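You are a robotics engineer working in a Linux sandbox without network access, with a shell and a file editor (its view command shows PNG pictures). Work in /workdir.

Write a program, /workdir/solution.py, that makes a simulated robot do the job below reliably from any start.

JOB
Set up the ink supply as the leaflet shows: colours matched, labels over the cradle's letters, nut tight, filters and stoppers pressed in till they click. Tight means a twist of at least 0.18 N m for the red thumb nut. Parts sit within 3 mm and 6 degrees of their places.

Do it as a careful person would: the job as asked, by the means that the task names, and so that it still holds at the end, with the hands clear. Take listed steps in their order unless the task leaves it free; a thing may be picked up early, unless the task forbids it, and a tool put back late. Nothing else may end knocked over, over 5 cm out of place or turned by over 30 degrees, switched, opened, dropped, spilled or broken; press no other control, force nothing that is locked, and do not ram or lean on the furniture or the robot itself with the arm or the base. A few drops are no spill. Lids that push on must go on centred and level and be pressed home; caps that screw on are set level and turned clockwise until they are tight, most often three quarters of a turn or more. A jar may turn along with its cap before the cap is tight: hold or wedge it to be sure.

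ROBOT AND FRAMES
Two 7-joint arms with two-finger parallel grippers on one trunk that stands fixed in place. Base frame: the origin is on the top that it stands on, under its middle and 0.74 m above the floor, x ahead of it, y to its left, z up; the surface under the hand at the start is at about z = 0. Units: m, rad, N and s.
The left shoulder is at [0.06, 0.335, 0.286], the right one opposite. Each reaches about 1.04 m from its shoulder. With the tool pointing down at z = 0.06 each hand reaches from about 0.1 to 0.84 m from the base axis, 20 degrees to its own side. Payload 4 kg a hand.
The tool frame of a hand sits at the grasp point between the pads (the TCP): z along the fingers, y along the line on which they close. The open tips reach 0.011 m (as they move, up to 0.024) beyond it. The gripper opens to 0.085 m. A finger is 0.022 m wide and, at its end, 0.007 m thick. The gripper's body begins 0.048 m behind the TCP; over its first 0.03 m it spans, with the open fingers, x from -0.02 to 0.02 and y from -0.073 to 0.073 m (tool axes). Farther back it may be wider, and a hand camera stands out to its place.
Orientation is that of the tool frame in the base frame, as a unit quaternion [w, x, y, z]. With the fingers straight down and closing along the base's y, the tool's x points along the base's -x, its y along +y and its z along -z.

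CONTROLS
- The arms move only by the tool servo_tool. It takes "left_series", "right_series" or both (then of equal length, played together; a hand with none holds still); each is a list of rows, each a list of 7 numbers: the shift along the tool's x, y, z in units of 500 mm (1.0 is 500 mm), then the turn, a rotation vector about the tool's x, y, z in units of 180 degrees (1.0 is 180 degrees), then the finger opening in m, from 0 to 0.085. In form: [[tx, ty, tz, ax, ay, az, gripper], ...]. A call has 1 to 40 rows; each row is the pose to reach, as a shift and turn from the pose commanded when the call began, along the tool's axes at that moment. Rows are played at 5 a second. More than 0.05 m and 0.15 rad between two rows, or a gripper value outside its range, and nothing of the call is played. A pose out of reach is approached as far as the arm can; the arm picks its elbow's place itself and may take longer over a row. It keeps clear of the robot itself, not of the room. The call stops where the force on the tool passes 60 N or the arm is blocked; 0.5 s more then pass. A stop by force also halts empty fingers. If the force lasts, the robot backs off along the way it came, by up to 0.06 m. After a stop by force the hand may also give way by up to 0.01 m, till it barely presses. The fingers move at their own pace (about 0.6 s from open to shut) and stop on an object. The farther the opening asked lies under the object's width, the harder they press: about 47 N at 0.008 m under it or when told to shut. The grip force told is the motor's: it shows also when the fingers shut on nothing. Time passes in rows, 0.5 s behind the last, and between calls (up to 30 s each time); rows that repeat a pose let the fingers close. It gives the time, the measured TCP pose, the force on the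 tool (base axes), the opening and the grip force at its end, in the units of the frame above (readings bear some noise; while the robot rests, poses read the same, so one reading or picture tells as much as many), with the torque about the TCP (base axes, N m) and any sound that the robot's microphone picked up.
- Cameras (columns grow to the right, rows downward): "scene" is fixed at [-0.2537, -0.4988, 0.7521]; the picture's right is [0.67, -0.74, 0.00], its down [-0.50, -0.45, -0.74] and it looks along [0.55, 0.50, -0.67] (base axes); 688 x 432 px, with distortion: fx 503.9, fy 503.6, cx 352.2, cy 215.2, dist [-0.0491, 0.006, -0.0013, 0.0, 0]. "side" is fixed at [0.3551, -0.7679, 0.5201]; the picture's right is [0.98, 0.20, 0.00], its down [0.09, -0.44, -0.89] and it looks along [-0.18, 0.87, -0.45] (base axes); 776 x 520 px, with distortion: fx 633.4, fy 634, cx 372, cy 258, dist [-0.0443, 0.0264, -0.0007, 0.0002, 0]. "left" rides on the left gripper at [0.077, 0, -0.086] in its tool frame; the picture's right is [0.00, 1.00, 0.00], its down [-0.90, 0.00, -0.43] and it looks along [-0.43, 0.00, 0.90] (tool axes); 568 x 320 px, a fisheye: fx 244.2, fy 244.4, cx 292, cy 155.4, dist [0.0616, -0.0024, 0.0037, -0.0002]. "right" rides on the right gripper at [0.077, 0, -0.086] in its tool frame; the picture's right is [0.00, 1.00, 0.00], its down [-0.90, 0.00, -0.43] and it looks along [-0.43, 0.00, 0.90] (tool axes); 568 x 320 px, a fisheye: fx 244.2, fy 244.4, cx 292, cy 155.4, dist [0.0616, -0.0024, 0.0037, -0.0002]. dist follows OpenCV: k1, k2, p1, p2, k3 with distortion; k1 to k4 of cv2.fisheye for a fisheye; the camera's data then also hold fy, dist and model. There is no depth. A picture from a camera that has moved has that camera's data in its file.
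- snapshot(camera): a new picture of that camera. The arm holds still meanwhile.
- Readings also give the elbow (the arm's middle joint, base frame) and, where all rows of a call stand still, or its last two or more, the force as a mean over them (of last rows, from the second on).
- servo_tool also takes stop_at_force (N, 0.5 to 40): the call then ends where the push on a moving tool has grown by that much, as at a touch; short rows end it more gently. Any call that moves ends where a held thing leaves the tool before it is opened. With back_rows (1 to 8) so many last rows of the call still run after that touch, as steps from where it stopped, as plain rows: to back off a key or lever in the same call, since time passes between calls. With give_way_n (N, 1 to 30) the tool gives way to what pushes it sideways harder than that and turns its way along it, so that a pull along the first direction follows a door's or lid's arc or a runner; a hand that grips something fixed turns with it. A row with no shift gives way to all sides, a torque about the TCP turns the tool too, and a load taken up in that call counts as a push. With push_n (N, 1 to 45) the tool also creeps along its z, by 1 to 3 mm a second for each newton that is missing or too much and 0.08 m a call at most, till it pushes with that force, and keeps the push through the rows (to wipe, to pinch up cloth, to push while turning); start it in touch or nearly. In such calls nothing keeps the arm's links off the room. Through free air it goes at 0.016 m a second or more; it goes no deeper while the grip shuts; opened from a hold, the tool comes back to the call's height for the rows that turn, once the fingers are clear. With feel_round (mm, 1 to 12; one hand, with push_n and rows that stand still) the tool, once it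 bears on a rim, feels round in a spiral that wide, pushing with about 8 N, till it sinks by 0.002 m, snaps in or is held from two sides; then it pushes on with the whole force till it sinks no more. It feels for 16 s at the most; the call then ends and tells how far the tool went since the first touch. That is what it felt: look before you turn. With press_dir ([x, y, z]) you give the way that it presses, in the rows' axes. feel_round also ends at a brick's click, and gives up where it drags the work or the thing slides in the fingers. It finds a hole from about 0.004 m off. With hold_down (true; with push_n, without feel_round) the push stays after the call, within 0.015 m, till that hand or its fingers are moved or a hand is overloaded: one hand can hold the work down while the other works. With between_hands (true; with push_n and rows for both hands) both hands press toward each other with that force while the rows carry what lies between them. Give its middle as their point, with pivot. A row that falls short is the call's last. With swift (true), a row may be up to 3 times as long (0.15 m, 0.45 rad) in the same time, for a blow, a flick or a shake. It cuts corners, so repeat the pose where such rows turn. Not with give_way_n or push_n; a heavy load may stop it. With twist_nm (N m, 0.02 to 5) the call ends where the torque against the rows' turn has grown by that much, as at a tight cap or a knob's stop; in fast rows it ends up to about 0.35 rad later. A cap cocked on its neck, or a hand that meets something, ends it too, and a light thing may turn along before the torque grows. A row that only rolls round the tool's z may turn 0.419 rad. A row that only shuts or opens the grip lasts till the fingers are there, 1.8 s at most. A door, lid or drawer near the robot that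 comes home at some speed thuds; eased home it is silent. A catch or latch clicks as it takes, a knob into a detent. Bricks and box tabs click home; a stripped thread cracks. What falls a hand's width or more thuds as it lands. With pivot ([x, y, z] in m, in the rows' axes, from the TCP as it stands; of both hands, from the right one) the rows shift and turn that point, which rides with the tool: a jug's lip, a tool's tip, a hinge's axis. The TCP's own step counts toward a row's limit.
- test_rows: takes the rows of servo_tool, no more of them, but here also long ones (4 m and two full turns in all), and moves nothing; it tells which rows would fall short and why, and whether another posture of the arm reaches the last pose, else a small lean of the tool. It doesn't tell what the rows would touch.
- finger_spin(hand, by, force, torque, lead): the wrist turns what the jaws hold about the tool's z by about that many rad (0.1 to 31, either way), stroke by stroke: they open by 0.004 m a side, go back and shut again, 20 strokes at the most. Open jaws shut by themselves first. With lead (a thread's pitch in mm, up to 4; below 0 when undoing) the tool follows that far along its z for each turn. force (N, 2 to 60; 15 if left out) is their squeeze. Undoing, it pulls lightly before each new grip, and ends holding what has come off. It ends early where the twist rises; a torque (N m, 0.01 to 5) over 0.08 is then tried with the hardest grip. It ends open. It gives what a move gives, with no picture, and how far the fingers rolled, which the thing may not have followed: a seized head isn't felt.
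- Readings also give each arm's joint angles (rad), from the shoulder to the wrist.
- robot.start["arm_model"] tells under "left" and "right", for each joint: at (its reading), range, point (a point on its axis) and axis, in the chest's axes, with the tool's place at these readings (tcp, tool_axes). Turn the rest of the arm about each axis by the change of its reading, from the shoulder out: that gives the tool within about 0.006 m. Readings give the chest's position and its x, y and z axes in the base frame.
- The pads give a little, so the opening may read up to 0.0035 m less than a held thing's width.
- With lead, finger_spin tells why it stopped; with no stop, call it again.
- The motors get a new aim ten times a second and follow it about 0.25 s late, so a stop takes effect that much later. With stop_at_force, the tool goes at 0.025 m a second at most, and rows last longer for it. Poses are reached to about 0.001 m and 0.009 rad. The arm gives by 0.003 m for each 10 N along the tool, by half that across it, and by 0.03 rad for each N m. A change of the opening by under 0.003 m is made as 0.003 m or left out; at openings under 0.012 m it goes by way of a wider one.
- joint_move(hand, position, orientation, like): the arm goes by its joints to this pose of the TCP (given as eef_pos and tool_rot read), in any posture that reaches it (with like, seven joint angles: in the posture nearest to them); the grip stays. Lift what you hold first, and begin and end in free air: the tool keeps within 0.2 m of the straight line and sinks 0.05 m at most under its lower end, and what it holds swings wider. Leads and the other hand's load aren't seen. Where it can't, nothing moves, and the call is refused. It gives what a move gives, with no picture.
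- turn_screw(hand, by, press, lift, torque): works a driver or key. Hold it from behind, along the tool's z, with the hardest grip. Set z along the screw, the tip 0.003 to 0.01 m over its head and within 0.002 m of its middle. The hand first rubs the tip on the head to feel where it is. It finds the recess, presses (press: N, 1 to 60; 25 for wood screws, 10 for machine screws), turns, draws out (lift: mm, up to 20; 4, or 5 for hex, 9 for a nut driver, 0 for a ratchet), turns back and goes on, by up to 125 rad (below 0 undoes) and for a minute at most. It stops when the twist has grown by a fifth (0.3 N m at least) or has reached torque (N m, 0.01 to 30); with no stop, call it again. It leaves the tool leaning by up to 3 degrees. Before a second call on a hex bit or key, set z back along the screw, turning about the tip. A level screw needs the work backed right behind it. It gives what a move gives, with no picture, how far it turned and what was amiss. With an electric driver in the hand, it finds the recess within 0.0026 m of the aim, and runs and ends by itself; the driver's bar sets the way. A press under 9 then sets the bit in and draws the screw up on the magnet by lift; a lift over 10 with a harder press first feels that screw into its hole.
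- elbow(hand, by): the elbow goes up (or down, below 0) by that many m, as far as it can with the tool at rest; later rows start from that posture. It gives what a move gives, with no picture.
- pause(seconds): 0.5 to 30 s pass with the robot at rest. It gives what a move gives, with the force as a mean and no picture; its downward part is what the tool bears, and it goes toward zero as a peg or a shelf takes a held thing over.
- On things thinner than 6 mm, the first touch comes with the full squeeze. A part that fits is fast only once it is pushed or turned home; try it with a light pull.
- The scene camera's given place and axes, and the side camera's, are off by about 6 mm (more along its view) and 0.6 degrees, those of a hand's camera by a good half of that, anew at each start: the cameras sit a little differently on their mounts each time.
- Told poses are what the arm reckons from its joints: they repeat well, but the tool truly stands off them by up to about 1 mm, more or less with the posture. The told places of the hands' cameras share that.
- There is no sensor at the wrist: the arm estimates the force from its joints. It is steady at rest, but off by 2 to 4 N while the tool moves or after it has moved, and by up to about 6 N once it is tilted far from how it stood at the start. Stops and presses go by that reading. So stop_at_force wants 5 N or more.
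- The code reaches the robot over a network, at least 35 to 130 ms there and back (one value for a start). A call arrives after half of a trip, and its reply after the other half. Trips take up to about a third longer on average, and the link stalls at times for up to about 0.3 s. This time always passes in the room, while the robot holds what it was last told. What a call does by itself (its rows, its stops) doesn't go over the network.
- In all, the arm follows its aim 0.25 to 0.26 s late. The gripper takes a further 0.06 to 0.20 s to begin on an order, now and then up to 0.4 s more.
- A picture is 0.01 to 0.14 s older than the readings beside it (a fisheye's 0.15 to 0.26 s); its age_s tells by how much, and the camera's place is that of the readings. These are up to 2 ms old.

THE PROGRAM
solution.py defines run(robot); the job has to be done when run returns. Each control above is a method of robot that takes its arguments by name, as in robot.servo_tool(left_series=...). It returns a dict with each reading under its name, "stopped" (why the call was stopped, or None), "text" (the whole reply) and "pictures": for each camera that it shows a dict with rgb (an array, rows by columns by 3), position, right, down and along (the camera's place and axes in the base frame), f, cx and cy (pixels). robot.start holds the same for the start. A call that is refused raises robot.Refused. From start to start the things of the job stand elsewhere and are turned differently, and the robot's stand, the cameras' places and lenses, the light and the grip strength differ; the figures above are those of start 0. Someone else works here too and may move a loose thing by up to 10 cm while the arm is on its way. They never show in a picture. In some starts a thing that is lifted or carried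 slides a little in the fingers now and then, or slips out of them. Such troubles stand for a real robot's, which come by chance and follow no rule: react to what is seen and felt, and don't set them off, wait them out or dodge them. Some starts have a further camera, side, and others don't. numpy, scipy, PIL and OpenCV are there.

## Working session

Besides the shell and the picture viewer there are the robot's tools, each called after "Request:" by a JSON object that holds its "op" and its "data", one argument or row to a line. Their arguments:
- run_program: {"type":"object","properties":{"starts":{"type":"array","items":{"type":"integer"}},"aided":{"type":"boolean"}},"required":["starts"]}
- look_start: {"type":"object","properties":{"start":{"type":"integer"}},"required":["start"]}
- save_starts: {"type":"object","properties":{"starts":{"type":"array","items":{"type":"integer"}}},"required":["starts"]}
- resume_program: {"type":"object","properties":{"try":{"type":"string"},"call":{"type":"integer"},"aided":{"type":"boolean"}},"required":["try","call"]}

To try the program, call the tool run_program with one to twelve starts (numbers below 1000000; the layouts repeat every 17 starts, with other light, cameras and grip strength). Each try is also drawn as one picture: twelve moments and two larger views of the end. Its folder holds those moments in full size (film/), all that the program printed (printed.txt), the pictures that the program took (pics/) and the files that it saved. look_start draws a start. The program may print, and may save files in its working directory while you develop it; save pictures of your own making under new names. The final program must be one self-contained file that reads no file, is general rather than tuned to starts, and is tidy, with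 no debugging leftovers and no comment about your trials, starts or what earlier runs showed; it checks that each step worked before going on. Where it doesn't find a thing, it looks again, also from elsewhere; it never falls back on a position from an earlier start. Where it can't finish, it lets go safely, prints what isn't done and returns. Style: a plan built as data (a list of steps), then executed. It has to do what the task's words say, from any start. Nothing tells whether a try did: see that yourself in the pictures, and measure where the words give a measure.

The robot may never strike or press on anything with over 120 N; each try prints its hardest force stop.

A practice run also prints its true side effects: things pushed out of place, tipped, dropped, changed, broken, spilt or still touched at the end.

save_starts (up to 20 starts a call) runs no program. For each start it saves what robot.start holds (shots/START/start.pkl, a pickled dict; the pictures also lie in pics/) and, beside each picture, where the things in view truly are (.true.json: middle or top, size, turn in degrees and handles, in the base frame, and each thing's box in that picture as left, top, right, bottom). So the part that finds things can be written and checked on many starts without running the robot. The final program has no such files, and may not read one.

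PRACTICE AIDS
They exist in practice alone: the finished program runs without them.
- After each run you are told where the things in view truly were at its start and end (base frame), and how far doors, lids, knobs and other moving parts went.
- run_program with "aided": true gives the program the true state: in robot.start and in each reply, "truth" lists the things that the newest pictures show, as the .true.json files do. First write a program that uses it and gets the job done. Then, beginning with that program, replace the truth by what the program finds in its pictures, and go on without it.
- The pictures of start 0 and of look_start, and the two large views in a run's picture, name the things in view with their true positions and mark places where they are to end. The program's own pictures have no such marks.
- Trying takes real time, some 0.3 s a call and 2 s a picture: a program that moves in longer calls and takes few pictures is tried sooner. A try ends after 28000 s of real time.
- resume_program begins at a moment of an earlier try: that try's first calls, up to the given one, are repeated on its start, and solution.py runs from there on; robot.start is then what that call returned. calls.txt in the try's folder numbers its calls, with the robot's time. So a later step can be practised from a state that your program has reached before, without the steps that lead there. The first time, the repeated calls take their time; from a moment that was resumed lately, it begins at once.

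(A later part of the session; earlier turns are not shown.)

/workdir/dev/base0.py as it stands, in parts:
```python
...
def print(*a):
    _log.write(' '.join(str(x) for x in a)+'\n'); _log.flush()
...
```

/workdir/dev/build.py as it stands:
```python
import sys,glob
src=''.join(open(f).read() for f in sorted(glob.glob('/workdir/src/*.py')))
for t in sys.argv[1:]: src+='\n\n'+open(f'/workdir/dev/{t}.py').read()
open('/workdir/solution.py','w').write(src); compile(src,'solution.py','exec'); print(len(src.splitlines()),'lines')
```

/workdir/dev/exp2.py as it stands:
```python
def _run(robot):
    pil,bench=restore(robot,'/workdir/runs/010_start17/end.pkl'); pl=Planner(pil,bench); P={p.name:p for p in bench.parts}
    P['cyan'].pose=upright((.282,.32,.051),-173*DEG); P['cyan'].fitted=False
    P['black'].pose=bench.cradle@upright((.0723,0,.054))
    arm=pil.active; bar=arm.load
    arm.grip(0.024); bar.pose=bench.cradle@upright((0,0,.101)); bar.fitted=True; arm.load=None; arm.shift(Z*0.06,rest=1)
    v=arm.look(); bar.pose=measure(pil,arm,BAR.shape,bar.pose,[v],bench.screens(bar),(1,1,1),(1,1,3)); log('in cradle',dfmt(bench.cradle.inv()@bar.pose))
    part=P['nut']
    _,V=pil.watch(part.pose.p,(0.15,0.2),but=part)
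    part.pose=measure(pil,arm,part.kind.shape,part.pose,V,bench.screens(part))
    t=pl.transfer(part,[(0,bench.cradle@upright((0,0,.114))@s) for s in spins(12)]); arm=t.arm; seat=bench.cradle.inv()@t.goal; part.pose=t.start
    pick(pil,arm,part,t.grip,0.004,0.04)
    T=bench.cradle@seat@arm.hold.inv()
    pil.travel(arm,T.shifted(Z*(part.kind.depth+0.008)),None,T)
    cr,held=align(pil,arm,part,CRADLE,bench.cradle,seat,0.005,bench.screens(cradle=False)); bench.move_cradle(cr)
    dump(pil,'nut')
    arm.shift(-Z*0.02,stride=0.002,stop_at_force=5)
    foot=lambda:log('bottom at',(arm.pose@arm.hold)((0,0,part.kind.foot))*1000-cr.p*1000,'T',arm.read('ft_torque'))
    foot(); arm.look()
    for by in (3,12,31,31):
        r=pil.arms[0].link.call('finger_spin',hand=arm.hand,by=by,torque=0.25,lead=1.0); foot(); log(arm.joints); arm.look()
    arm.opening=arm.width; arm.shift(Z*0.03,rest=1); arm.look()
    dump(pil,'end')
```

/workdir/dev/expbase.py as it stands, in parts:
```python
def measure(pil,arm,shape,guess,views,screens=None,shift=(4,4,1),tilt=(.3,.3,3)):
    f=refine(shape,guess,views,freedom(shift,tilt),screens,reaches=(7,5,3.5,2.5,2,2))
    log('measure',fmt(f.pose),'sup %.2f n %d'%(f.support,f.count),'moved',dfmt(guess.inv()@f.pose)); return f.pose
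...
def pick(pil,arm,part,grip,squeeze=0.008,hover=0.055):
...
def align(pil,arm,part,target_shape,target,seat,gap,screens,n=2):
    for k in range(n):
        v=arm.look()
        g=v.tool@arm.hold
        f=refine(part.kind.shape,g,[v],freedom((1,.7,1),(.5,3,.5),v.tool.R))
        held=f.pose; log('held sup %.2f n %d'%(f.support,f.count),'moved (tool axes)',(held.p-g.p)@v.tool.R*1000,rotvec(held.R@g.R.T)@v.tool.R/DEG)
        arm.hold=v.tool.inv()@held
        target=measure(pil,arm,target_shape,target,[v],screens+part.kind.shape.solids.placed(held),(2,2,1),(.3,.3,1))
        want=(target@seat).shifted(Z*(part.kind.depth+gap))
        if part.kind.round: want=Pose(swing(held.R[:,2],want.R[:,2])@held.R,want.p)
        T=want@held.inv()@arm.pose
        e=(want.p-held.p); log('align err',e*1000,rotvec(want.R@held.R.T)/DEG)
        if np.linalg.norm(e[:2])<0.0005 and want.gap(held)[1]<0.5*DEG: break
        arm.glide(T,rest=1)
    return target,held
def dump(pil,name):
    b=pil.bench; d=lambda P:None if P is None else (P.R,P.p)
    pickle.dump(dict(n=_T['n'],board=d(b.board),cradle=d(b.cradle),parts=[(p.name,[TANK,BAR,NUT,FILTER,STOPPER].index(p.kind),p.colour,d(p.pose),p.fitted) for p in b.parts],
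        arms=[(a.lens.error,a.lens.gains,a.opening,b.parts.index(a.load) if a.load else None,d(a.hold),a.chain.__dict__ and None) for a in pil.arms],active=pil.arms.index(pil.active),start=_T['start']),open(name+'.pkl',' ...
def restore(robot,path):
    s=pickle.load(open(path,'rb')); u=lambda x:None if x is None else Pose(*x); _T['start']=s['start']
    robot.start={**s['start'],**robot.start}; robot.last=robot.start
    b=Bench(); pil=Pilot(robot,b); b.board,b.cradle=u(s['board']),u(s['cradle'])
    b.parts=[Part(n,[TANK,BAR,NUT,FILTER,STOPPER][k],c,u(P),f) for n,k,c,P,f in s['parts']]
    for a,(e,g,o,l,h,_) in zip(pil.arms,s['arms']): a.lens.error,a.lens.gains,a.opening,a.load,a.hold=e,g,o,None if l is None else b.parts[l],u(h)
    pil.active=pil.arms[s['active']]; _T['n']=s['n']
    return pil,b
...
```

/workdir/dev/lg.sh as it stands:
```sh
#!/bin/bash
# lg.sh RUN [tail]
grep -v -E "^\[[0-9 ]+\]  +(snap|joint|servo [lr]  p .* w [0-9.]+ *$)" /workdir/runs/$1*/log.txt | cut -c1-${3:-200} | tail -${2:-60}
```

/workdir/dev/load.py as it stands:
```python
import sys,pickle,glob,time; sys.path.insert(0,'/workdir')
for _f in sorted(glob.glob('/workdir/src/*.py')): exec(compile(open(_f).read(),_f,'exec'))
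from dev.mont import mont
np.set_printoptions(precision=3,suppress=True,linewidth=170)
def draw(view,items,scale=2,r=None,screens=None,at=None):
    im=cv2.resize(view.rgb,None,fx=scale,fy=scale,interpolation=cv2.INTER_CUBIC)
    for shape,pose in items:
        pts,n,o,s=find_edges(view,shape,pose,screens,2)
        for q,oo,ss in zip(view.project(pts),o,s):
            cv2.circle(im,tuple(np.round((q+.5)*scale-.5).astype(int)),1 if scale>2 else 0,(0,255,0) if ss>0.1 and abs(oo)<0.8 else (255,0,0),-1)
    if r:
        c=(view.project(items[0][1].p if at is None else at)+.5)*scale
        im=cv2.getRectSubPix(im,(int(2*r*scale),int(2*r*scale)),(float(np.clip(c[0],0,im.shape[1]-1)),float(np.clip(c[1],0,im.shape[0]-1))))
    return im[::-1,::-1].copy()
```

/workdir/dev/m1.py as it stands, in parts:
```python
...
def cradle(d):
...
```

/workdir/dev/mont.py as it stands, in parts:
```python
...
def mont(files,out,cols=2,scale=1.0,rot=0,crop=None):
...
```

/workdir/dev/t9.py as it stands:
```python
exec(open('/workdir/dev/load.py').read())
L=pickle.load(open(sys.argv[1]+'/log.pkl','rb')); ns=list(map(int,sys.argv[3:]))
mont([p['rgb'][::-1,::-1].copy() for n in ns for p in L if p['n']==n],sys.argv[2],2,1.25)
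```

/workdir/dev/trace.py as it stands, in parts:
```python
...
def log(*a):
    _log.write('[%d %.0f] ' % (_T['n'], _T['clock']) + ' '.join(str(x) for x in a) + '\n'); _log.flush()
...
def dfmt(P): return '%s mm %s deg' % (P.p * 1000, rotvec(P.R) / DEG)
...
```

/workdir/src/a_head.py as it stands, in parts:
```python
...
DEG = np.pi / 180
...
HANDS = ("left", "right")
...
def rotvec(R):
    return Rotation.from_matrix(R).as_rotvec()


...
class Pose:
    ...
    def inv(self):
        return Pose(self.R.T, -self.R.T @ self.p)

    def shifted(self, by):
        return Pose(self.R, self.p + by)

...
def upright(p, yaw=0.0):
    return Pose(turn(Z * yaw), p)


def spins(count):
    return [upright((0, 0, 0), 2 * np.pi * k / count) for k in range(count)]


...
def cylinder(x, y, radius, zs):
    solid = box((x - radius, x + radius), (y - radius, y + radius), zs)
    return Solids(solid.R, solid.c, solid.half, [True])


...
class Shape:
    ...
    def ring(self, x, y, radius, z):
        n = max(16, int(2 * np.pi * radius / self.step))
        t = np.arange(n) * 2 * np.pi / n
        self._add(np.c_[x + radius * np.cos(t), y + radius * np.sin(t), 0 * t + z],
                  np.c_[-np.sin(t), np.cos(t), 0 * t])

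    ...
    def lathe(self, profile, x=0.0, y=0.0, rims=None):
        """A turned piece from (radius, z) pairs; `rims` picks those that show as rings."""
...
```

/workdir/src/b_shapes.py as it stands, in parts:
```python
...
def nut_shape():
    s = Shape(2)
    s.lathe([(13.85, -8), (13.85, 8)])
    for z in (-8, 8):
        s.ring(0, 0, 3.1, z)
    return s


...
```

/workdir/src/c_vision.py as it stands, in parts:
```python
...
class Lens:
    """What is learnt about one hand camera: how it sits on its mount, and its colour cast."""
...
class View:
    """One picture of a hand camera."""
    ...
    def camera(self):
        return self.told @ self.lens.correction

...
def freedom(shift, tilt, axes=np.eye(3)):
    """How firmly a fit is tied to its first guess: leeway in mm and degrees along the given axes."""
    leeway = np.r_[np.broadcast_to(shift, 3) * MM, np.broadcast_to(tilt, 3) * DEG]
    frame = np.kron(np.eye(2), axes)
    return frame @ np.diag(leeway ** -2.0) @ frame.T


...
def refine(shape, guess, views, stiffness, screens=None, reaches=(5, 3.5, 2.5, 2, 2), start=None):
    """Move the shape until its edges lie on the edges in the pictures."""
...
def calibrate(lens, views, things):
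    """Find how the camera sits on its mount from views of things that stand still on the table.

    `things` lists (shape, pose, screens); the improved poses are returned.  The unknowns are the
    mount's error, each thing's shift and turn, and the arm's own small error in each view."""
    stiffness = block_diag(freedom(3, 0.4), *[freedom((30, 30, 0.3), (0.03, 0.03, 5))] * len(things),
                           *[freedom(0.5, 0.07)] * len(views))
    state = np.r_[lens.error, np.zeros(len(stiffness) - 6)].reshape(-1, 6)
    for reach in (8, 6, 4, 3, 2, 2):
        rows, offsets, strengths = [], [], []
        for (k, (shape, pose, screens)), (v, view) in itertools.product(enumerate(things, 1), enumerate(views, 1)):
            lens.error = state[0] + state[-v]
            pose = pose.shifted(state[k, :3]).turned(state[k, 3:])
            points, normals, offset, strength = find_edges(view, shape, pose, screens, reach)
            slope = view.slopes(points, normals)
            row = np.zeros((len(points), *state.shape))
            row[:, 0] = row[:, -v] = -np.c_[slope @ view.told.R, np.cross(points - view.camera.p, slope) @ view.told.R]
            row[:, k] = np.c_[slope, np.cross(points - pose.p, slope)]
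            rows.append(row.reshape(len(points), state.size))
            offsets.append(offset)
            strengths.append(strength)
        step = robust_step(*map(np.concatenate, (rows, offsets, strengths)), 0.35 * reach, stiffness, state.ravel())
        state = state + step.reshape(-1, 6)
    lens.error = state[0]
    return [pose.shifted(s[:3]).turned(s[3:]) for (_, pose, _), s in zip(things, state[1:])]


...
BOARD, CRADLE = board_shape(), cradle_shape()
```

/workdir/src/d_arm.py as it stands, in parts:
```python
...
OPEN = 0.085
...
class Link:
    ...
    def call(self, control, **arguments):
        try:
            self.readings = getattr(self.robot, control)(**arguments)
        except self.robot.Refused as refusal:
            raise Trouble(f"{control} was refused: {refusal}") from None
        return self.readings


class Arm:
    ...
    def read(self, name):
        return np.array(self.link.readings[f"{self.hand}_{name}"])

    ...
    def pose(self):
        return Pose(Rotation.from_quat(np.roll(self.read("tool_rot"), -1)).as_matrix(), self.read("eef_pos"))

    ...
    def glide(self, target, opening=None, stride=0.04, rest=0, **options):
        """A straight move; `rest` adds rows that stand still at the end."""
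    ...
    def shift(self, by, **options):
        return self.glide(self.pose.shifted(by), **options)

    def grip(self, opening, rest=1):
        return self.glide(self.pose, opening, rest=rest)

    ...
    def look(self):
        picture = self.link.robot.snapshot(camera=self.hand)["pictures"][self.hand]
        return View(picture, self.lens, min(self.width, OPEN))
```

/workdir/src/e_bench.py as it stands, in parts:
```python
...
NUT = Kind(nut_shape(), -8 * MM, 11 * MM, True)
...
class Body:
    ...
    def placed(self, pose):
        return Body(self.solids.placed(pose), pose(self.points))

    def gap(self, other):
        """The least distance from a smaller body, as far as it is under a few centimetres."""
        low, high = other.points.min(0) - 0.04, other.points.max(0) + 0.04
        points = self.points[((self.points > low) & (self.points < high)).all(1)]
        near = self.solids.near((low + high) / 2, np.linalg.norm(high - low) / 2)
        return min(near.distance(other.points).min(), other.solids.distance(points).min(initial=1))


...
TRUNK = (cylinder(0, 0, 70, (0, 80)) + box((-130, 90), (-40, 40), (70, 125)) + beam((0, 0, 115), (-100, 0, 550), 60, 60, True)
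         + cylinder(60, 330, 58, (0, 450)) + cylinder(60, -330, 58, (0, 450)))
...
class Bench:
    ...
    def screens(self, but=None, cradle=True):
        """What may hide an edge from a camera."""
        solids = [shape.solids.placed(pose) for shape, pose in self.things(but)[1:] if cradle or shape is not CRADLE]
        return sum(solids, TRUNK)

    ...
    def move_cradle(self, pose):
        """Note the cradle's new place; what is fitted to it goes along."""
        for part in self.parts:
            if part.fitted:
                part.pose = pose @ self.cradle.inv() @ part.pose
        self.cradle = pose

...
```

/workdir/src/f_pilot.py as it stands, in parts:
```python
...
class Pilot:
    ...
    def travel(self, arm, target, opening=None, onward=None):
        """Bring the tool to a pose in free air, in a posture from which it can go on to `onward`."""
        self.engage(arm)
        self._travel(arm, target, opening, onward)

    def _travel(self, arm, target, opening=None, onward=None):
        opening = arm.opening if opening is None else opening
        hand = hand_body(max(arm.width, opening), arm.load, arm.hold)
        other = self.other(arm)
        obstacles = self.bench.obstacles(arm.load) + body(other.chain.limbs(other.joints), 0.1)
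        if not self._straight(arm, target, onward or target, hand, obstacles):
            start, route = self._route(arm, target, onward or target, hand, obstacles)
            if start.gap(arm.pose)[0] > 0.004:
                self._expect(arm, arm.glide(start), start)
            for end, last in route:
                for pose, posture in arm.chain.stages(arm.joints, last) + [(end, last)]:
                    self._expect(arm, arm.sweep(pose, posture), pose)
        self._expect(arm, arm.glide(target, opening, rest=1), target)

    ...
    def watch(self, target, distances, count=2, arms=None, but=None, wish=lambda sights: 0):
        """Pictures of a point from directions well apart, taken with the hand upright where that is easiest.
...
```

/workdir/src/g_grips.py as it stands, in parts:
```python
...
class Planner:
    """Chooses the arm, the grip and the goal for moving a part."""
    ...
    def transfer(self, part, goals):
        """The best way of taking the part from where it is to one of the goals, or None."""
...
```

```bash
cd /workdir && grep -E "^\[(15[3-9]|16[0-7]) " runs/011_start17/log.txt | cut -c1-150; cat >> dev/t9.py <<'EOF'
EOF
python3 - <<'EOF'
import pickle
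L=pickle.load(open('/workdir/runs/011_start17/log.pkl','rb'))
for i,p in enumerate(L):
    print(i,p['n'],[(t['centre'],t['yaw']) for t in (p['truth'] if isinstance(p['truth'],list) else p['truth']['things']) if 'nut' in t['name']],end='; ')
EOF
```

```text
[153 230]   snap right #0
[153 230] measure [235.04  90.97 110.11] z[-0.01  0.01  1.  ] yaw -18.7 sup 0.87 n 96 moved [0.17 0.4  0.32] mm [-0.06 -0.74 -0.39] deg
[153 230] in cradle [  0.17   0.4  101.32] mm [-0.06 -0.74 -0.39] deg
[154 238]    joint r  p [396.4  64.  176.1] F [-1.  2.  0.] w 23.8 q [ 0.95  0.61  0.15  1.45 -0.1   1.09 -0.78]  
[155 239]    servo r  p [397.8  63.4  99.1] F [-2.  0.  1.] w 84.8   
[156 239]   snap right #1
[157 241]    servo r  p [ 339.4 -100.3  110.1] F [-1.  1.  1.] w 84.8   
[158 241]   snap right #2
[158 241] measure [395.95  -9.9   17.15] z[-0.  0.  1.] yaw 0.0 sup 0.53 n 192 moved [-2.05  2.1   0.15] mm [-0.02 -0.07  0.  ] deg
[159 242]    servo r  p [ 339.6 -101.6  175.4] F [-2.  2.  1.] w 84.8   
[160 251]    joint r  p [396.1 -10.2 175.6] F [-0.  0.  0.] w 84.8 q [ 0.61  0.51 -0.22  1.65  0.13  1.    2.27]  
[161 253]    servo r  p [395.6  -9.4  76.8] F [-0.  2.  0.] w 40.3   
[162 253]   snap right #3
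[162 253] measure [399.18 -12.23  17.18] z[-0.  0.  1.] yaw 0.0 sup 0.08 n 95 moved [ 3.22 -2.32  0.03] mm [ 0.    0.01 -0.  ] deg
[163 254]    servo r  p [399.5 -13.2  57.5] F [-0.  2. -1.] w 40.3   
[164 255]    servo r {'stop_at_force': 8} p [399.2 -12.1  36.9] F [-1.  1. -0.] w 40.3   
[164 255] pick err [-0.04  0.12  0.13] mm [-0.02 -0.17  0.  ] deg
[165 257]    servo r  p [399.3 -12.2  36.9] F [-0.  1. -0.] w 23.1   
[165 257] hold [ 0.2   0.   19.72] mm [  -0.   -179.83   -0.03] deg
[166 258]    servo r  p [398.5 -11.7  87.5] F [-1.  3.  1.] w 23.1   
[167 259]    servo r  p [398.9 -11.6 192.6] F [-1.  2. -1.] w 23.1   
0 153 [([0.398, -0.012, 0.017], -30.0)]; 1 156 [([0.398, -0.012, 0.017], -30.0)]; 2 158 [([0.398, -0.012, 0.017], -30.0)]; 3 162 [([0.374, -0.07, 0.017], -23.0)]; 4 170 [([0.365, -0.093, 0.017], -23.0)]; 5 172 [([0.365, -0.093, 0.017], -23.0)]; 6 175 [([0.365, -0.093, 0.017], -23.0)]; 7 177 [([0.365, -0.093, 0.017], -23.0)]; 8 179 [([0.365, -0.093, 0.017], -23.0)]; 9 181 [([0.365, -0.093, 0.017], -23.0)]; 10 183 [([0.365, -0.093, 0.017], -23.0)]; 11 185 [([0.365, -0.093, 0.017], -23.0)]; 
```

```bash
cd /workdir && cat > dev/t10.py <<'EOF'
exec(open('/workdir/dev/load.py').read())
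L=pickle.load(open('runs/011_start17/log.pkl','rb')); lens=Lens(); lens.error=np.array([0.44,-2.45,-2.1,0.29,0.61,2.71])*1e-3
V=[View(L[i],lens,.085) for i in (1,2)]
g=upright((.398,-.012,.017))
f=refine(NUT.shape,g,V,freedom((4,4,1),(.3,.3,3)),reaches=(7,5,3.5,2.5,2,2)); print(f.pose.p*1000,f.support)
ims=[draw(v,[(NUT.shape,f.pose)],5,35) for v in V]
for v in V:
    f=refine(NUT.shape,g,[v],freedom((4,4,.1),(.3,.3,3)),reaches=(7,5,3.5,2.5,2,2)); print(f.pose.p*1000,f.support); ims.append(draw(v,[(NUT.shape,f.pose)],5,35))
    f=refine(BOARD,upright((.265,.05,0)),[v],freedom((4,4,2),(.3,.3,3)),reaches=(7,5,3.5,2.5,2,2)); print('board',f.pose.p*1000,f.support,rotvec(f.pose.R)/DEG)
mont(ims,'tmp/d3.png',4,1)
# calibration from all right-hand pictures
L=pickle.load(open('runs/010_start17/log.pkl','rb'))
R=[p for p in L if p['cam']=='right']; cr=upright((0.235,0.091,0.009),-18*DEG)
for idx in (range(4),range(7),[0,1,2,3,4,5,6,10,11,12]):
    lens=Lens(); V=[View(R[i],lens,R[i]['opening']) for i in idx]
    P=calibrate(lens,V,[(CRADLE,cr,TRUNK),(BOARD,upright((.265,.05,0)),TRUNK+CRADLE.solids.placed(cr))]); print(lens.error*1000,P[0].p*1000,P[1].p*1000)
EOF
python3 dev/t10.py
```

```text
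[395.973  -9.899  17.147] 0.5394377981539198
[395.707 -10.001  16.986] 0.6138505271162041
board [265.597  55.464   0.392] 0.7722250872903069 [-0.313  0.301 -0.061]
[396.256 -10.179  16.979] 0.4781143267612209
board [263.759  52.209   0.288] 0.7041019877193577 [-0.124  0.62  -0.244]
[ 0.988 -3.221 -2.878  0.994  2.209 -0.494] [233.762  91.633   9.081] [263.666  50.41   -0.089]
[ 1.22  -3.505 -2.811  0.875  2.54  -0.293] [233.463  91.618   9.055] [263.476  50.67   -0.076]
[ 1.182 -3.574 -2.76   0.888  2.601  0.287] [233.492  91.649   9.107] [263.5    50.888  -0.126]
```

View /workdir/tmp/d3.png

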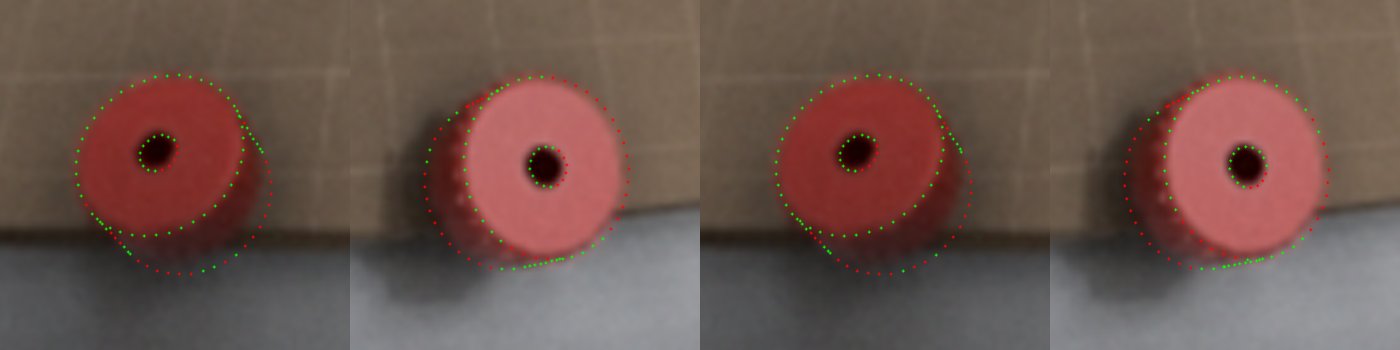

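```bash
cd /workdir && cat > dev/t11.py <<'EOF'
exec(open('/workdir/dev/load.py').read())
for run in ('010_start17','009_start0'):
  L=pickle.load(open(f'runs/{run}/log.pkl','rb'))
  for h in HANDS:
    R=[p for p in L if p['cam']==h][:4]
    for cr,bd in ((upright((0.235,0.091,0.009),-18*DEG),upright((.265,.05,0))),(upright((.23386,.09098,.00911),-17.8*DEG),upright((.264,.05002,-.0001),.3*DEG)),(upright((.232,.094,.009),-17*DEG),upright((.262,.053,0),.5*DEG))):
      lens=Lens(); V=[View(p,lens,p['opening']) for p in R]
      for k in range(2):
        cr,bd=calibrate(lens,V,[(CRADLE,cr,TRUNK),(BOARD,bd,TRUNK+CRADLE.solids.placed(cr))])
        F=[refine(CRADLE,cr,[v],freedom(2,.3),reaches=(2,2)) for v in V]
        print(run,h,k,(lens.error*1000).round(1),(cr.p*1000).round(1),[round(f.support,2) for f in F],[round(f.pose.gap(cr)[0]*1000,1) for f in F])
EOF
python3 dev/t11.py
```

```text
010_start17 left 0 [ 2.5 -3.6 -0.   0.9  6.  -3.1] [233.9  91.    9.1] [0.81, 0.84, 0.79, 0.81] [np.float64(0.7), np.float64(0.4), np.float64(0.3), np.float64(0.7)]
010_start17 left 1 [ 2.5 -3.6 -0.   0.9  6.  -2.9] [233.8  91.    9.1] [0.82, 0.84, 0.79, 0.81] [np.float64(0.7), np.float64(0.3), np.float64(0.2), np.float64(0.6)]
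010_start17 left 0 [ 2.5 -3.6 -0.   0.9  6.  -3.1] [233.9  91.    9.1] [0.81, 0.84, 0.79, 0.81] [np.float64(0.7), np.float64(0.4), np.float64(0.3), np.float64(0.7)]
010_start17 left 1 [ 2.5 -3.6 -0.   0.9  6.  -2.8] [233.8  91.    9.1] [0.81, 0.84, 0.79, 0.81] [np.float64(0.7), np.float64(0.3), np.float64(0.2), np.float64(0.6)]
010_start17 left 0 [ 2.5 -3.6 -0.   0.9  6.  -3.2] [233.9  91.    9.1] [0.81, 0.84, 0.79, 0.81] [np.float64(0.7), np.float64(0.4), np.float64(0.3), np.float64(0.7)]
010_start17 left 1 [ 2.5 -3.6 -0.   0.9  5.9 -2.8] [233.8  91.    9.1] [0.82, 0.84, 0.79, 0.81] [np.float64(0.7), np.float64(0.3), np.float64(0.2), np.float64(0.6)]
010_start17 right 0 [ 1.  -3.2 -2.9  1.   2.2 -0.5] [233.8  91.6   9.1] [0.86, 0.89, 0.83, 0.85] [np.float64(0.9), np.float64(0.4), np.float64(0.5), np.float64(0.6)]
010_start17 right 1 [ 1.  -3.2 -2.9  1.   2.2 -0.4] [233.7  91.7   9.1] [0.86, 0.9, 0.83, 0.85] [np.float64(0.8), np.float64(0.4), np.float64(0.5), np.float64(0.5)]
010_start17 right 0 [ 0.4 -2.5 -2.1  0.2  0.8  2. ] [233.7  90.2   8.9] [0.86, 0.89, 0.52, 0.86] [np.float64(1.6), np.float64(1.3), np.float64(1.8), np.float64(2.9)]
010_start17 right 1 [ 1.  -3.2 -2.8  1.1  2.1 -0.1] [233.7  91.6   9. ] [0.86, 0.89, 0.83, 0.85] [np.float64(0.9), np.float64(0.3), np.float64(0.5), np.float64(0.5)]
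010_start17 right 0 [ 1.  -3.2 -2.9  1.   2.3 -0.6] [233.8  91.6   9.1] [0.86, 0.89, 0.83, 0.85] [np.float64(0.9), np.float64(0.4), np.float64(0.5), np.float64(0.6)]
010_start17 right 1 [ 1.  -3.2 -2.9  1.   2.2 -0.4] [233.7  91.7   9.1] [0.86, 0.9, 0.83, 0.85] [np.float64(0.8), np.float64(0.4), np.float64(0.5), np.float64(0.5)]
009_start0 left 0 [-0.   2.7  0.4 -5.8 -2.8 -4.1] [235.1  91.    9. ] [0.89, 0.85, 0.84, 0.87] [np.float64(1.0), np.float64(0.1), np.float64(0.5), np.float64(0.4)]
009_start0 left 1 [ 0.   2.6  0.4 -5.7 -3.1 -3.7] [235.1  90.9   9. ] [0.89, 0.85, 0.84, 0.86] [np.float64(0.9), np.float64(0.1), np.float64(0.4), np.float64(0.4)]
009_start0 left 0 [-0.   2.7  0.4 -5.8 -2.8 -4.1] [235.1  91.    9. ] [0.89, 0.85, 0.84, 0.86] [np.float64(1.0), np.float64(0.1), np.float64(0.5), np.float64(0.4)]
009_start0 left 1 [ 0.   2.7  0.4 -5.7 -3.1 -3.7] [235.1  90.9   9. ] [0.89, 0.85, 0.84, 0.86] [np.float64(0.9), np.float64(0.1), np.float64(0.4), np.float64(0.4)]
009_start0 left 0 [ 0.6  1.9 -0.4 -4.8 -1.4 -6.4] [235.1  92.4   9.1] [0.89, 0.85, 0.63, 0.86] [np.float64(1.7), np.float64(1.5), np.float64(3.1), np.float64(2.4)]
009_start0 left 1 [-0.   2.7  0.3 -5.7 -2.9 -3.9] [235.1  90.9   9.1] [0.89, 0.85, 0.84, 0.86] [np.float64(1.0), np.float64(0.1), np.float64(0.5), np.float64(0.4)]
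009_start0 right 0 [ 0.6 -1.6 -3.8 -0.5 -3.  -0.5] [234.7  90.2   9. ] [0.9, 0.87, 0.86, 0.89] [np.float64(1.1), np.float64(0.6), np.float64(0.8), np.float64(0.7)]
009_start0 right 1 [ 0.6 -1.6 -3.8 -0.4 -3.1 -0.2] [234.7  90.2   9. ] [0.9, 0.87, 0.85, 0.89] [np.float64(1.1), np.float64(0.6), np.float64(0.8), np.float64(0.7)]
009_start0 right 0 [ 0.6 -1.6 -3.8 -0.4 -3.  -0.4] [234.7  90.2   9. ] [0.9, 0.87, 0.86, 0.89] [np.float64(1.1), np.float64(0.6), np.float64(0.8), np.float64(0.7)]
009_start0 right 1 [ 0.6 -1.6 -3.8 -0.4 -3.1 -0.3] [234.7  90.2   9. ] [0.9, 0.87, 0.85, 0.89] [np.float64(1.1), np.float64(0.6), np.float64(0.8), np.float64(0.7)]
009_start0 right 0 [ 0.5 -0.4 -3.3  0.3 -2.6  0.6] [233.7  90.8   9. ] [0.91, 0.87, 0.85, 0.89] [np.float64(1.6), np.float64(2.3), np.float64(1.6), np.float64(1.4)]
009_start0 right 1 [ 0.6 -1.6 -3.8 -0.4 -3.2 -0. ] [234.7  90.2   9. ] [0.9, 0.87, 0.86, 0.89] [np.float64(1.1), np.float64(0.6), np.float64(0.8), np.float64(0.7)]
```

```bash
cd /workdir && python3 - <<'EOF'
s=open('src/c_vision.py').read()
s=s.replace("for reach in (8, 6, 4, 3, 2, 2):\n        rows, offsets, strengths = [], [], []\n        for (k,","for reach in (8, 6, 4, 3, 8, 6, 4, 3, 5, 3, 2, 2):\n        rows, offsets, strengths = [], [], []\n        for (k,")
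open('src/c_vision.py','w').write(s)
s=open('src/b_shapes.py').read()
s=s.replace("""    s.lathe([(13.85, -8), (13.85, 8)])
    for z in (-8, 8):
        s.ring(0, 0, 3.1, z)
""","""    s.lathe([(13.6, -8), (13.6, 7.5)], rims=[0])
    s.solids += cylinder(0, 0, 13, (-8, 8))
    for z, radius in itertools.product((-8, 8), (3, 13.1)):
        s.ring(0, 0, radius, z)
""")
open('src/b_shapes.py','w').write(s)
s=open('dev/exp2.py').read()
a=s.index("    arm.grip(0.024)"); b=s.index("    part=P['nut']")
s=s[:a]+"""    bar.pose=bench.cradle@upright((0,0,.101)); bar.fitted=True; arm.load=None; arm.opening=0.04; _T['n']=162
    arm.lens.error=np.array([1,-3.2,-2.9,1,2.2,-.4])*1e-3; bench.move_cradle(upright((.2337,.0916,.009),-18*DEG))
    arm.link.call('pause',seconds=3); P['nut'].pose=upright((.365,-.093,.017))
    arm.glide(arm.pose.shifted(Z*.1))
    for rest in (0,1,3):
        for d in (1,-1):
            arm.glide(arm.pose.shifted(Y*.12*d),OPEN,rest=rest); v=arm.look(); arm.link.call('pause',seconds=1); w=arm.look()
            a,b=[refine(BOARD,bench.board,[x],freedom(5,1),bench.screens()).pose for x in (v,w)]
            log('lag',rest,dfmt((w.camera.inv()@b)@(v.camera.inv()@a).inv()),'told',dfmt(w.camera.inv()@v.camera))
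"""+s[b:]
s=s.replace("for by in (3,12,31,31):","for by in (3,12,31,31,31):").replace("log(arm.joints); arm.look()","log(arm.joints); arm.look()\n        if r['stopped']: break")
s=s.replace("screens(cradle=False)); bench.move","screens(cradle=False)); bench.move")
open('dev/exp2.py','w').write(s)
EOF
python3 dev/build.py trace expbase exp2 dbg
```

```text
1354 lines
```

Request:
{"op": "resume_program", "data": {
  "try": "011_start17",
  "call": 162,
  "aided": true
}}

```text
start 17: the program ran to its end; ended at 292 s after 38 calls; force stops 0; side effects: none; picture: runs/012_start17/film.png
truly, at the start (base frame, m): ink tank cradle middle [0.235, 0.091, 0.068], turned -18.0 degrees; cyan ink tank middle [0.282, 0.317, 0.057], turned -172.0 degrees; magenta ink tank middle [0.205, 0.31, 0.057], turned -90.0 degrees; yellow ink tank middle [0.36, 0.235, 0.057], turned -37.0 degrees; black ink tank middle [0.238, 0.254, 0.057], turned -91.0 degrees; clamp bar middle [0.375, -0.16, 0.023], turned -90.0 degrees; cyan stopper middle [0.1, -0.165, 0.007], turned 130.0 degrees; air filter middle [0.317, -0.031, 0.017], turned -98.0 degrees; magenta stopper middle [0.094, -0.232, 0.007], turned -116.0 degrees; air filter middle [0.217, -0.069, 0.018], turned 98.0 degrees; yellow stopper middle [0.175, -0.1, 0.022], turned 90.0 degrees; air filter middle [0.331, -0.195, 0.017], turned 97.0 degrees; black stopper middle [0.104, -0.198, 0.007], turned -28.0 degrees; air filter middle [0.251, -0.019, 0.017], turned 84.0 degrees; red thumb nut middle [0.398, -0.012, 0.017], turned -30.0 degrees; ink supply leaflet middle [0.534, 0.079, 0.133], turned -90.0 degrees
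truly, at the end (base frame, m): ink tank cradle middle [0.235, 0.091, 0.068], turned -18.0 degrees; cyan ink tank middle [0.282, 0.32, 0.057], turned -173.0 degrees; magenta ink tank middle [0.202, 0.102, 0.069], turned -18.0 degrees; yellow ink tank middle [0.267, 0.081, 0.069], turned -18.0 degrees; black ink tank middle [0.303, 0.068, 0.069], turned -18.0 degrees; clamp bar middle [0.236, 0.091, 0.111], turned -19.0 degrees; cyan stopper middle [0.1, -0.165, 0.007], turned 130.0 degrees; air filter middle [0.316, -0.031, 0.017], turned 179.0 degrees; magenta stopper middle [0.094, -0.232, 0.007], turned -116.0 degrees; air filter middle [0.218, -0.069, 0.018], turned 80.0 degrees; yellow stopper middle [0.175, -0.1, 0.022], turned 90.0 degrees; air filter middle [0.33, -0.195, 0.017], turned -180.0 degrees; black stopper middle [0.104, -0.198, 0.007], turned -28.0 degrees; air filter middle [0.25, -0.019, 0.017], turned 167.0 degrees; red thumb nut middle [0.35, -0.053, 0.017], turned -42.0 degrees; brown kit board middle [0.265, 0.05, 0.01], turned -90.0 degrees
```

```bash
cd /workdir && dev/lg.sh 012 100 420 | grep -v -E "pick err|'stop_at_force': 8|pause"
```

```text
[168 261] lag 0 [1.73 0.23 0.14] mm [ 0.15 -0.34 -0.12] deg told [0.7  0.01 0.23] mm [ 0.03 -0.14 -0.03] deg
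[172 264] lag 0 [-2.31  0.27  0.24] mm [-0.08  0.38  0.22] deg told [-0.9   0.36  0.17] mm [-0.04  0.13  0.1 ] deg
[176 267] lag 1 [1.01 0.02 0.27] mm [ 0.09 -0.18 -0.09] deg told [ 0.4  -0.04  0.09] mm [ 0.   -0.04 -0.02] deg
[180 270] lag 1 [-0.19 -0.01 -0.18] mm [-0.01  0.1   0.02] deg told [-0.4   0.13 -0.27] mm [-0.02  0.06  0.03] deg
[184 274] lag 3 [0.43 0.25 0.23] mm [ 0.06 -0.02 -0.01] deg told [ 0.   -0.09 -0.04] mm [0.01 0.   0.  ] deg
[188 278] lag 3 [ 0.03 -0.13 -0.04] mm [-0.02 -0.   -0.01] deg told [0. 0. 0.] mm [0. 0. 0.] deg
[192 282] measure [363.33 -92.5   18.25] z[0. 0. 1.] yaw 0.0 sup 0.49 n 182 moved [-1.67  0.5   1.25] mm [-0.01  0.02  0.  ] deg
[194 284] measure [363.21 -92.53  18.34] z[0. 0. 1.] yaw -60.0 sup 0.55 n 91 moved [-0.03 -0.12  0.08] mm [-0.03 -0.06  0.  ] deg
[197 288] hold [ 0.54  0.   19.96] mm [   0.24 -179.74    0.44] deg
[200 292] Traceback (most recent call last):
  File "solution.py", line 1307, in run
    try: _run(Spy(robot))
         ~~~~^^^^^^^^^^^^
  File "solution.py", line 1332, in _run
    pil.travel(arm,T.shifted(Z*(part.kind.depth+0.008)),None,T)
    ~~~~~~~~~~^^^^^^^^^^^^^^^^^^^^^^^^^^^^^^^^^^^^^^^^^^^^^^^^^
  File "solution.py", line 986, in travel
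    self._travel(arm, target, opening, onward)
    ~~~~~~~~~~~~^^^^^^^^^^^^^^^^^^^^^^^^^^^^^^
  File "solution.py", line 999, in _travel
    self._expect(arm, arm.sweep(pose, posture), pose)
    ~~~~~~~~~~~~^^^^^^^^^^^^^^^^^^^^^^^^^^^^^^^^^^^^^
  File "solution.py", line 1006, in _expect
    raise Trouble(f"the {arm.hand} hand fell short of its aim ({reply['stopped'] or 'out of reach'})")
<run_path>.Trouble: the right hand fell short of its aim (stopped (right hand): the held thing left the tool; the commanded pose is now the measured one)

[200 292] real time 61
```

```bash
cd /workdir && sed -i 's/self._expect(arm, arm.glide(target, opening, rest=1), target)/self._expect(arm, arm.glide(target, opening, rest=3), target)/' src/f_pilot.py && sed -i 's/arm.glide(T,rest=1)/arm.glide(T,rest=2)/' dev/expbase.py && cat > dev/exp2.py <<'EOF'
def truth(name):
    T=_T['pics'][-1]['truth']; T=T if isinstance(T,list) else T['things']
    return [t for t in T if t['name']==name]
def _run(robot):
    pil,bench=restore(robot,'/workdir/runs/010_start17/end.pkl'); pl=Planner(pil,bench); P={p.name:p for p in bench.parts}
    P['cyan'].pose=upright((.282,.32,.051),-173*DEG); P['cyan'].fitted=False
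    P['black'].pose=bench.cradle@upright((.0723,0,.054))
    arm=pil.active; bar=arm.load
    bar.pose=bench.cradle@upright((0,0,.101)); bar.fitted=True; arm.load=None; arm.opening=0.04; _T['n']=200
    arm.lens.error=np.array([1,-3.2,-2.9,1,2.2,-.4])*1e-3; bench.move_cradle(upright((.2337,.0916,.009),-18*DEG))
    part=P['nut']; part.pose=upright((.35,-.053,.017))
    for k in range(3):
      try:
        _,V=pil.watch(part.pose.p,(0.15,0.2),but=part); part.pose=upright(truth('red thumb nut')[0]['centre'])
        part.pose=measure(pil,arm,part.kind.shape,part.pose,V,bench.screens(part))
        t=pl.transfer(part,[(0,bench.cradle@upright((0,0,.114))@s) for s in spins(12)]); arm=t.arm; seat=bench.cradle.inv()@t.goal; part.pose=t.start
        pick(pil,arm,part,t.grip,0.008,0.04)
        T=bench.cradle@seat@arm.hold.inv()
        pil.travel(arm,T.shifted(Z*(part.kind.depth+0.008)),None,T); break
      except Trouble as e:
        log(e); arm.load=None; part.pose=upright((*arm.pose.p[:2],.017))
    cr,held=align(pil,arm,part,CRADLE,bench.cradle,seat,0.005,bench.screens(cradle=False),3); bench.move_cradle(cr)
    dump(pil,'nut')
    arm.shift(-Z*0.02,stride=0.002,stop_at_force=5)
    foot=lambda:log('bottom at',(arm.pose@arm.hold)((0,0,part.kind.foot))*1000-cr.p*1000,'T',arm.read('ft_torque'))
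    foot(); arm.look()
    for by in (3,12,31,31,31):
        r=pil.arms[0].link.call('finger_spin',hand=arm.hand,by=by,torque=0.25,lead=1.0); foot(); log(arm.joints); arm.look()
        if r['stopped']: break
    arm.opening=arm.width; arm.shift(Z*0.03,rest=1); arm.look()
    dump(pil,'end')
EOF
python3 dev/build.py trace expbase exp2 dbg
```

```text
1354 lines
```

Request:
{"op": "resume_program", "data": {
  "try": "012_start17",
  "call": 200,
  "aided": true
}}

```text
start 17: the program ran to its end; ended at 299 s after 5 calls; force stops 0; side effects: none; picture: runs/013_start17/film.png
truly, at the start (base frame, m): ink tank cradle middle [0.235, 0.091, 0.068], turned -18.0 degrees; cyan ink tank middle [0.282, 0.317, 0.057], turned -172.0 degrees; magenta ink tank middle [0.205, 0.31, 0.057], turned -90.0 degrees; yellow ink tank middle [0.36, 0.235, 0.057], turned -37.0 degrees; black ink tank middle [0.238, 0.254, 0.057], turned -91.0 degrees; clamp bar middle [0.375, -0.16, 0.023], turned -90.0 degrees; cyan stopper middle [0.1, -0.165, 0.007], turned 130.0 degrees; air filter middle [0.317, -0.031, 0.017], turned -98.0 degrees; magenta stopper middle [0.094, -0.232, 0.007], turned -116.0 degrees; air filter middle [0.217, -0.069, 0.018], turned 98.0 degrees; yellow stopper middle [0.175, -0.1, 0.022], turned 90.0 degrees; air filter middle [0.331, -0.195, 0.017], turned 97.0 degrees; black stopper middle [0.104, -0.198, 0.007], turned -28.0 degrees; air filter middle [0.251, -0.019, 0.017], turned 84.0 degrees; red thumb nut middle [0.398, -0.012, 0.017], turned -30.0 degrees; ink supply leaflet middle [0.534, 0.079, 0.133], turned -90.0 degrees
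truly, at the end (base frame, m): ink tank cradle middle [0.235, 0.091, 0.068], turned -18.0 degrees; cyan ink tank middle [0.282, 0.32, 0.057], turned -173.0 degrees; magenta ink tank middle [0.202, 0.102, 0.069], turned -18.0 degrees; yellow ink tank middle [0.267, 0.081, 0.069], turned -18.0 degrees; black ink tank middle [0.303, 0.068, 0.069], turned -18.0 degrees; clamp bar middle [0.236, 0.091, 0.111], turned -19.0 degrees; cyan stopper middle [0.1, -0.165, 0.007], turned 130.0 degrees; air filter middle [0.316, -0.031, 0.017], turned 179.0 degrees; magenta stopper middle [0.094, -0.232, 0.007], turned -116.0 degrees; air filter middle [0.218, -0.069, 0.018], turned 80.0 degrees; yellow stopper middle [0.175, -0.1, 0.022], turned 90.0 degrees; air filter middle [0.33, -0.195, 0.017], turned -180.0 degrees; black stopper middle [0.104, -0.198, 0.007], turned -28.0 degrees; air filter middle [0.25, -0.019, 0.017], turned 167.0 degrees; red thumb nut middle [0.418, -0.004, 0.014], turned -10.0 degrees; brown kit board middle [0.265, 0.05, 0.01], turned -90.0 degrees
```

```bash
cd /workdir && dev/lg.sh 013 100 330 | grep -v -E "pick err|'stop_at_force': 8|pause"
```

```text
[202 297]    servo r  p [413.2  13.7  65.3] F [-1.  0.  0.] w 85.1  {'heard': 'thud'} 
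[205 299] measure [415.43  -6.88  15.97] z[0. 0. 1.] yaw 0.0 sup 0.25 n 183 moved [-2.57 -2.88  1.97] mm [-0.01  0.01  0.  ] deg
[205 299] Traceback (most recent call last):
  File "solution.py", line 1307, in run
    try: _run(Spy(robot))
         ~~~~^^^^^^^^^^^^
  File "solution.py", line 1327, in _run
    t=pl.transfer(part,[(0,bench.cradle@upright((0,0,.114))@s) for s in spins(12)]); arm=t.arm; seat=bench.cradle.inv()@t.goal; part.pose=t.start
                                                                                         ^^^^^
AttributeError: 'NoneType' object has no attribute 'arm'

[205 299] real time 38
```

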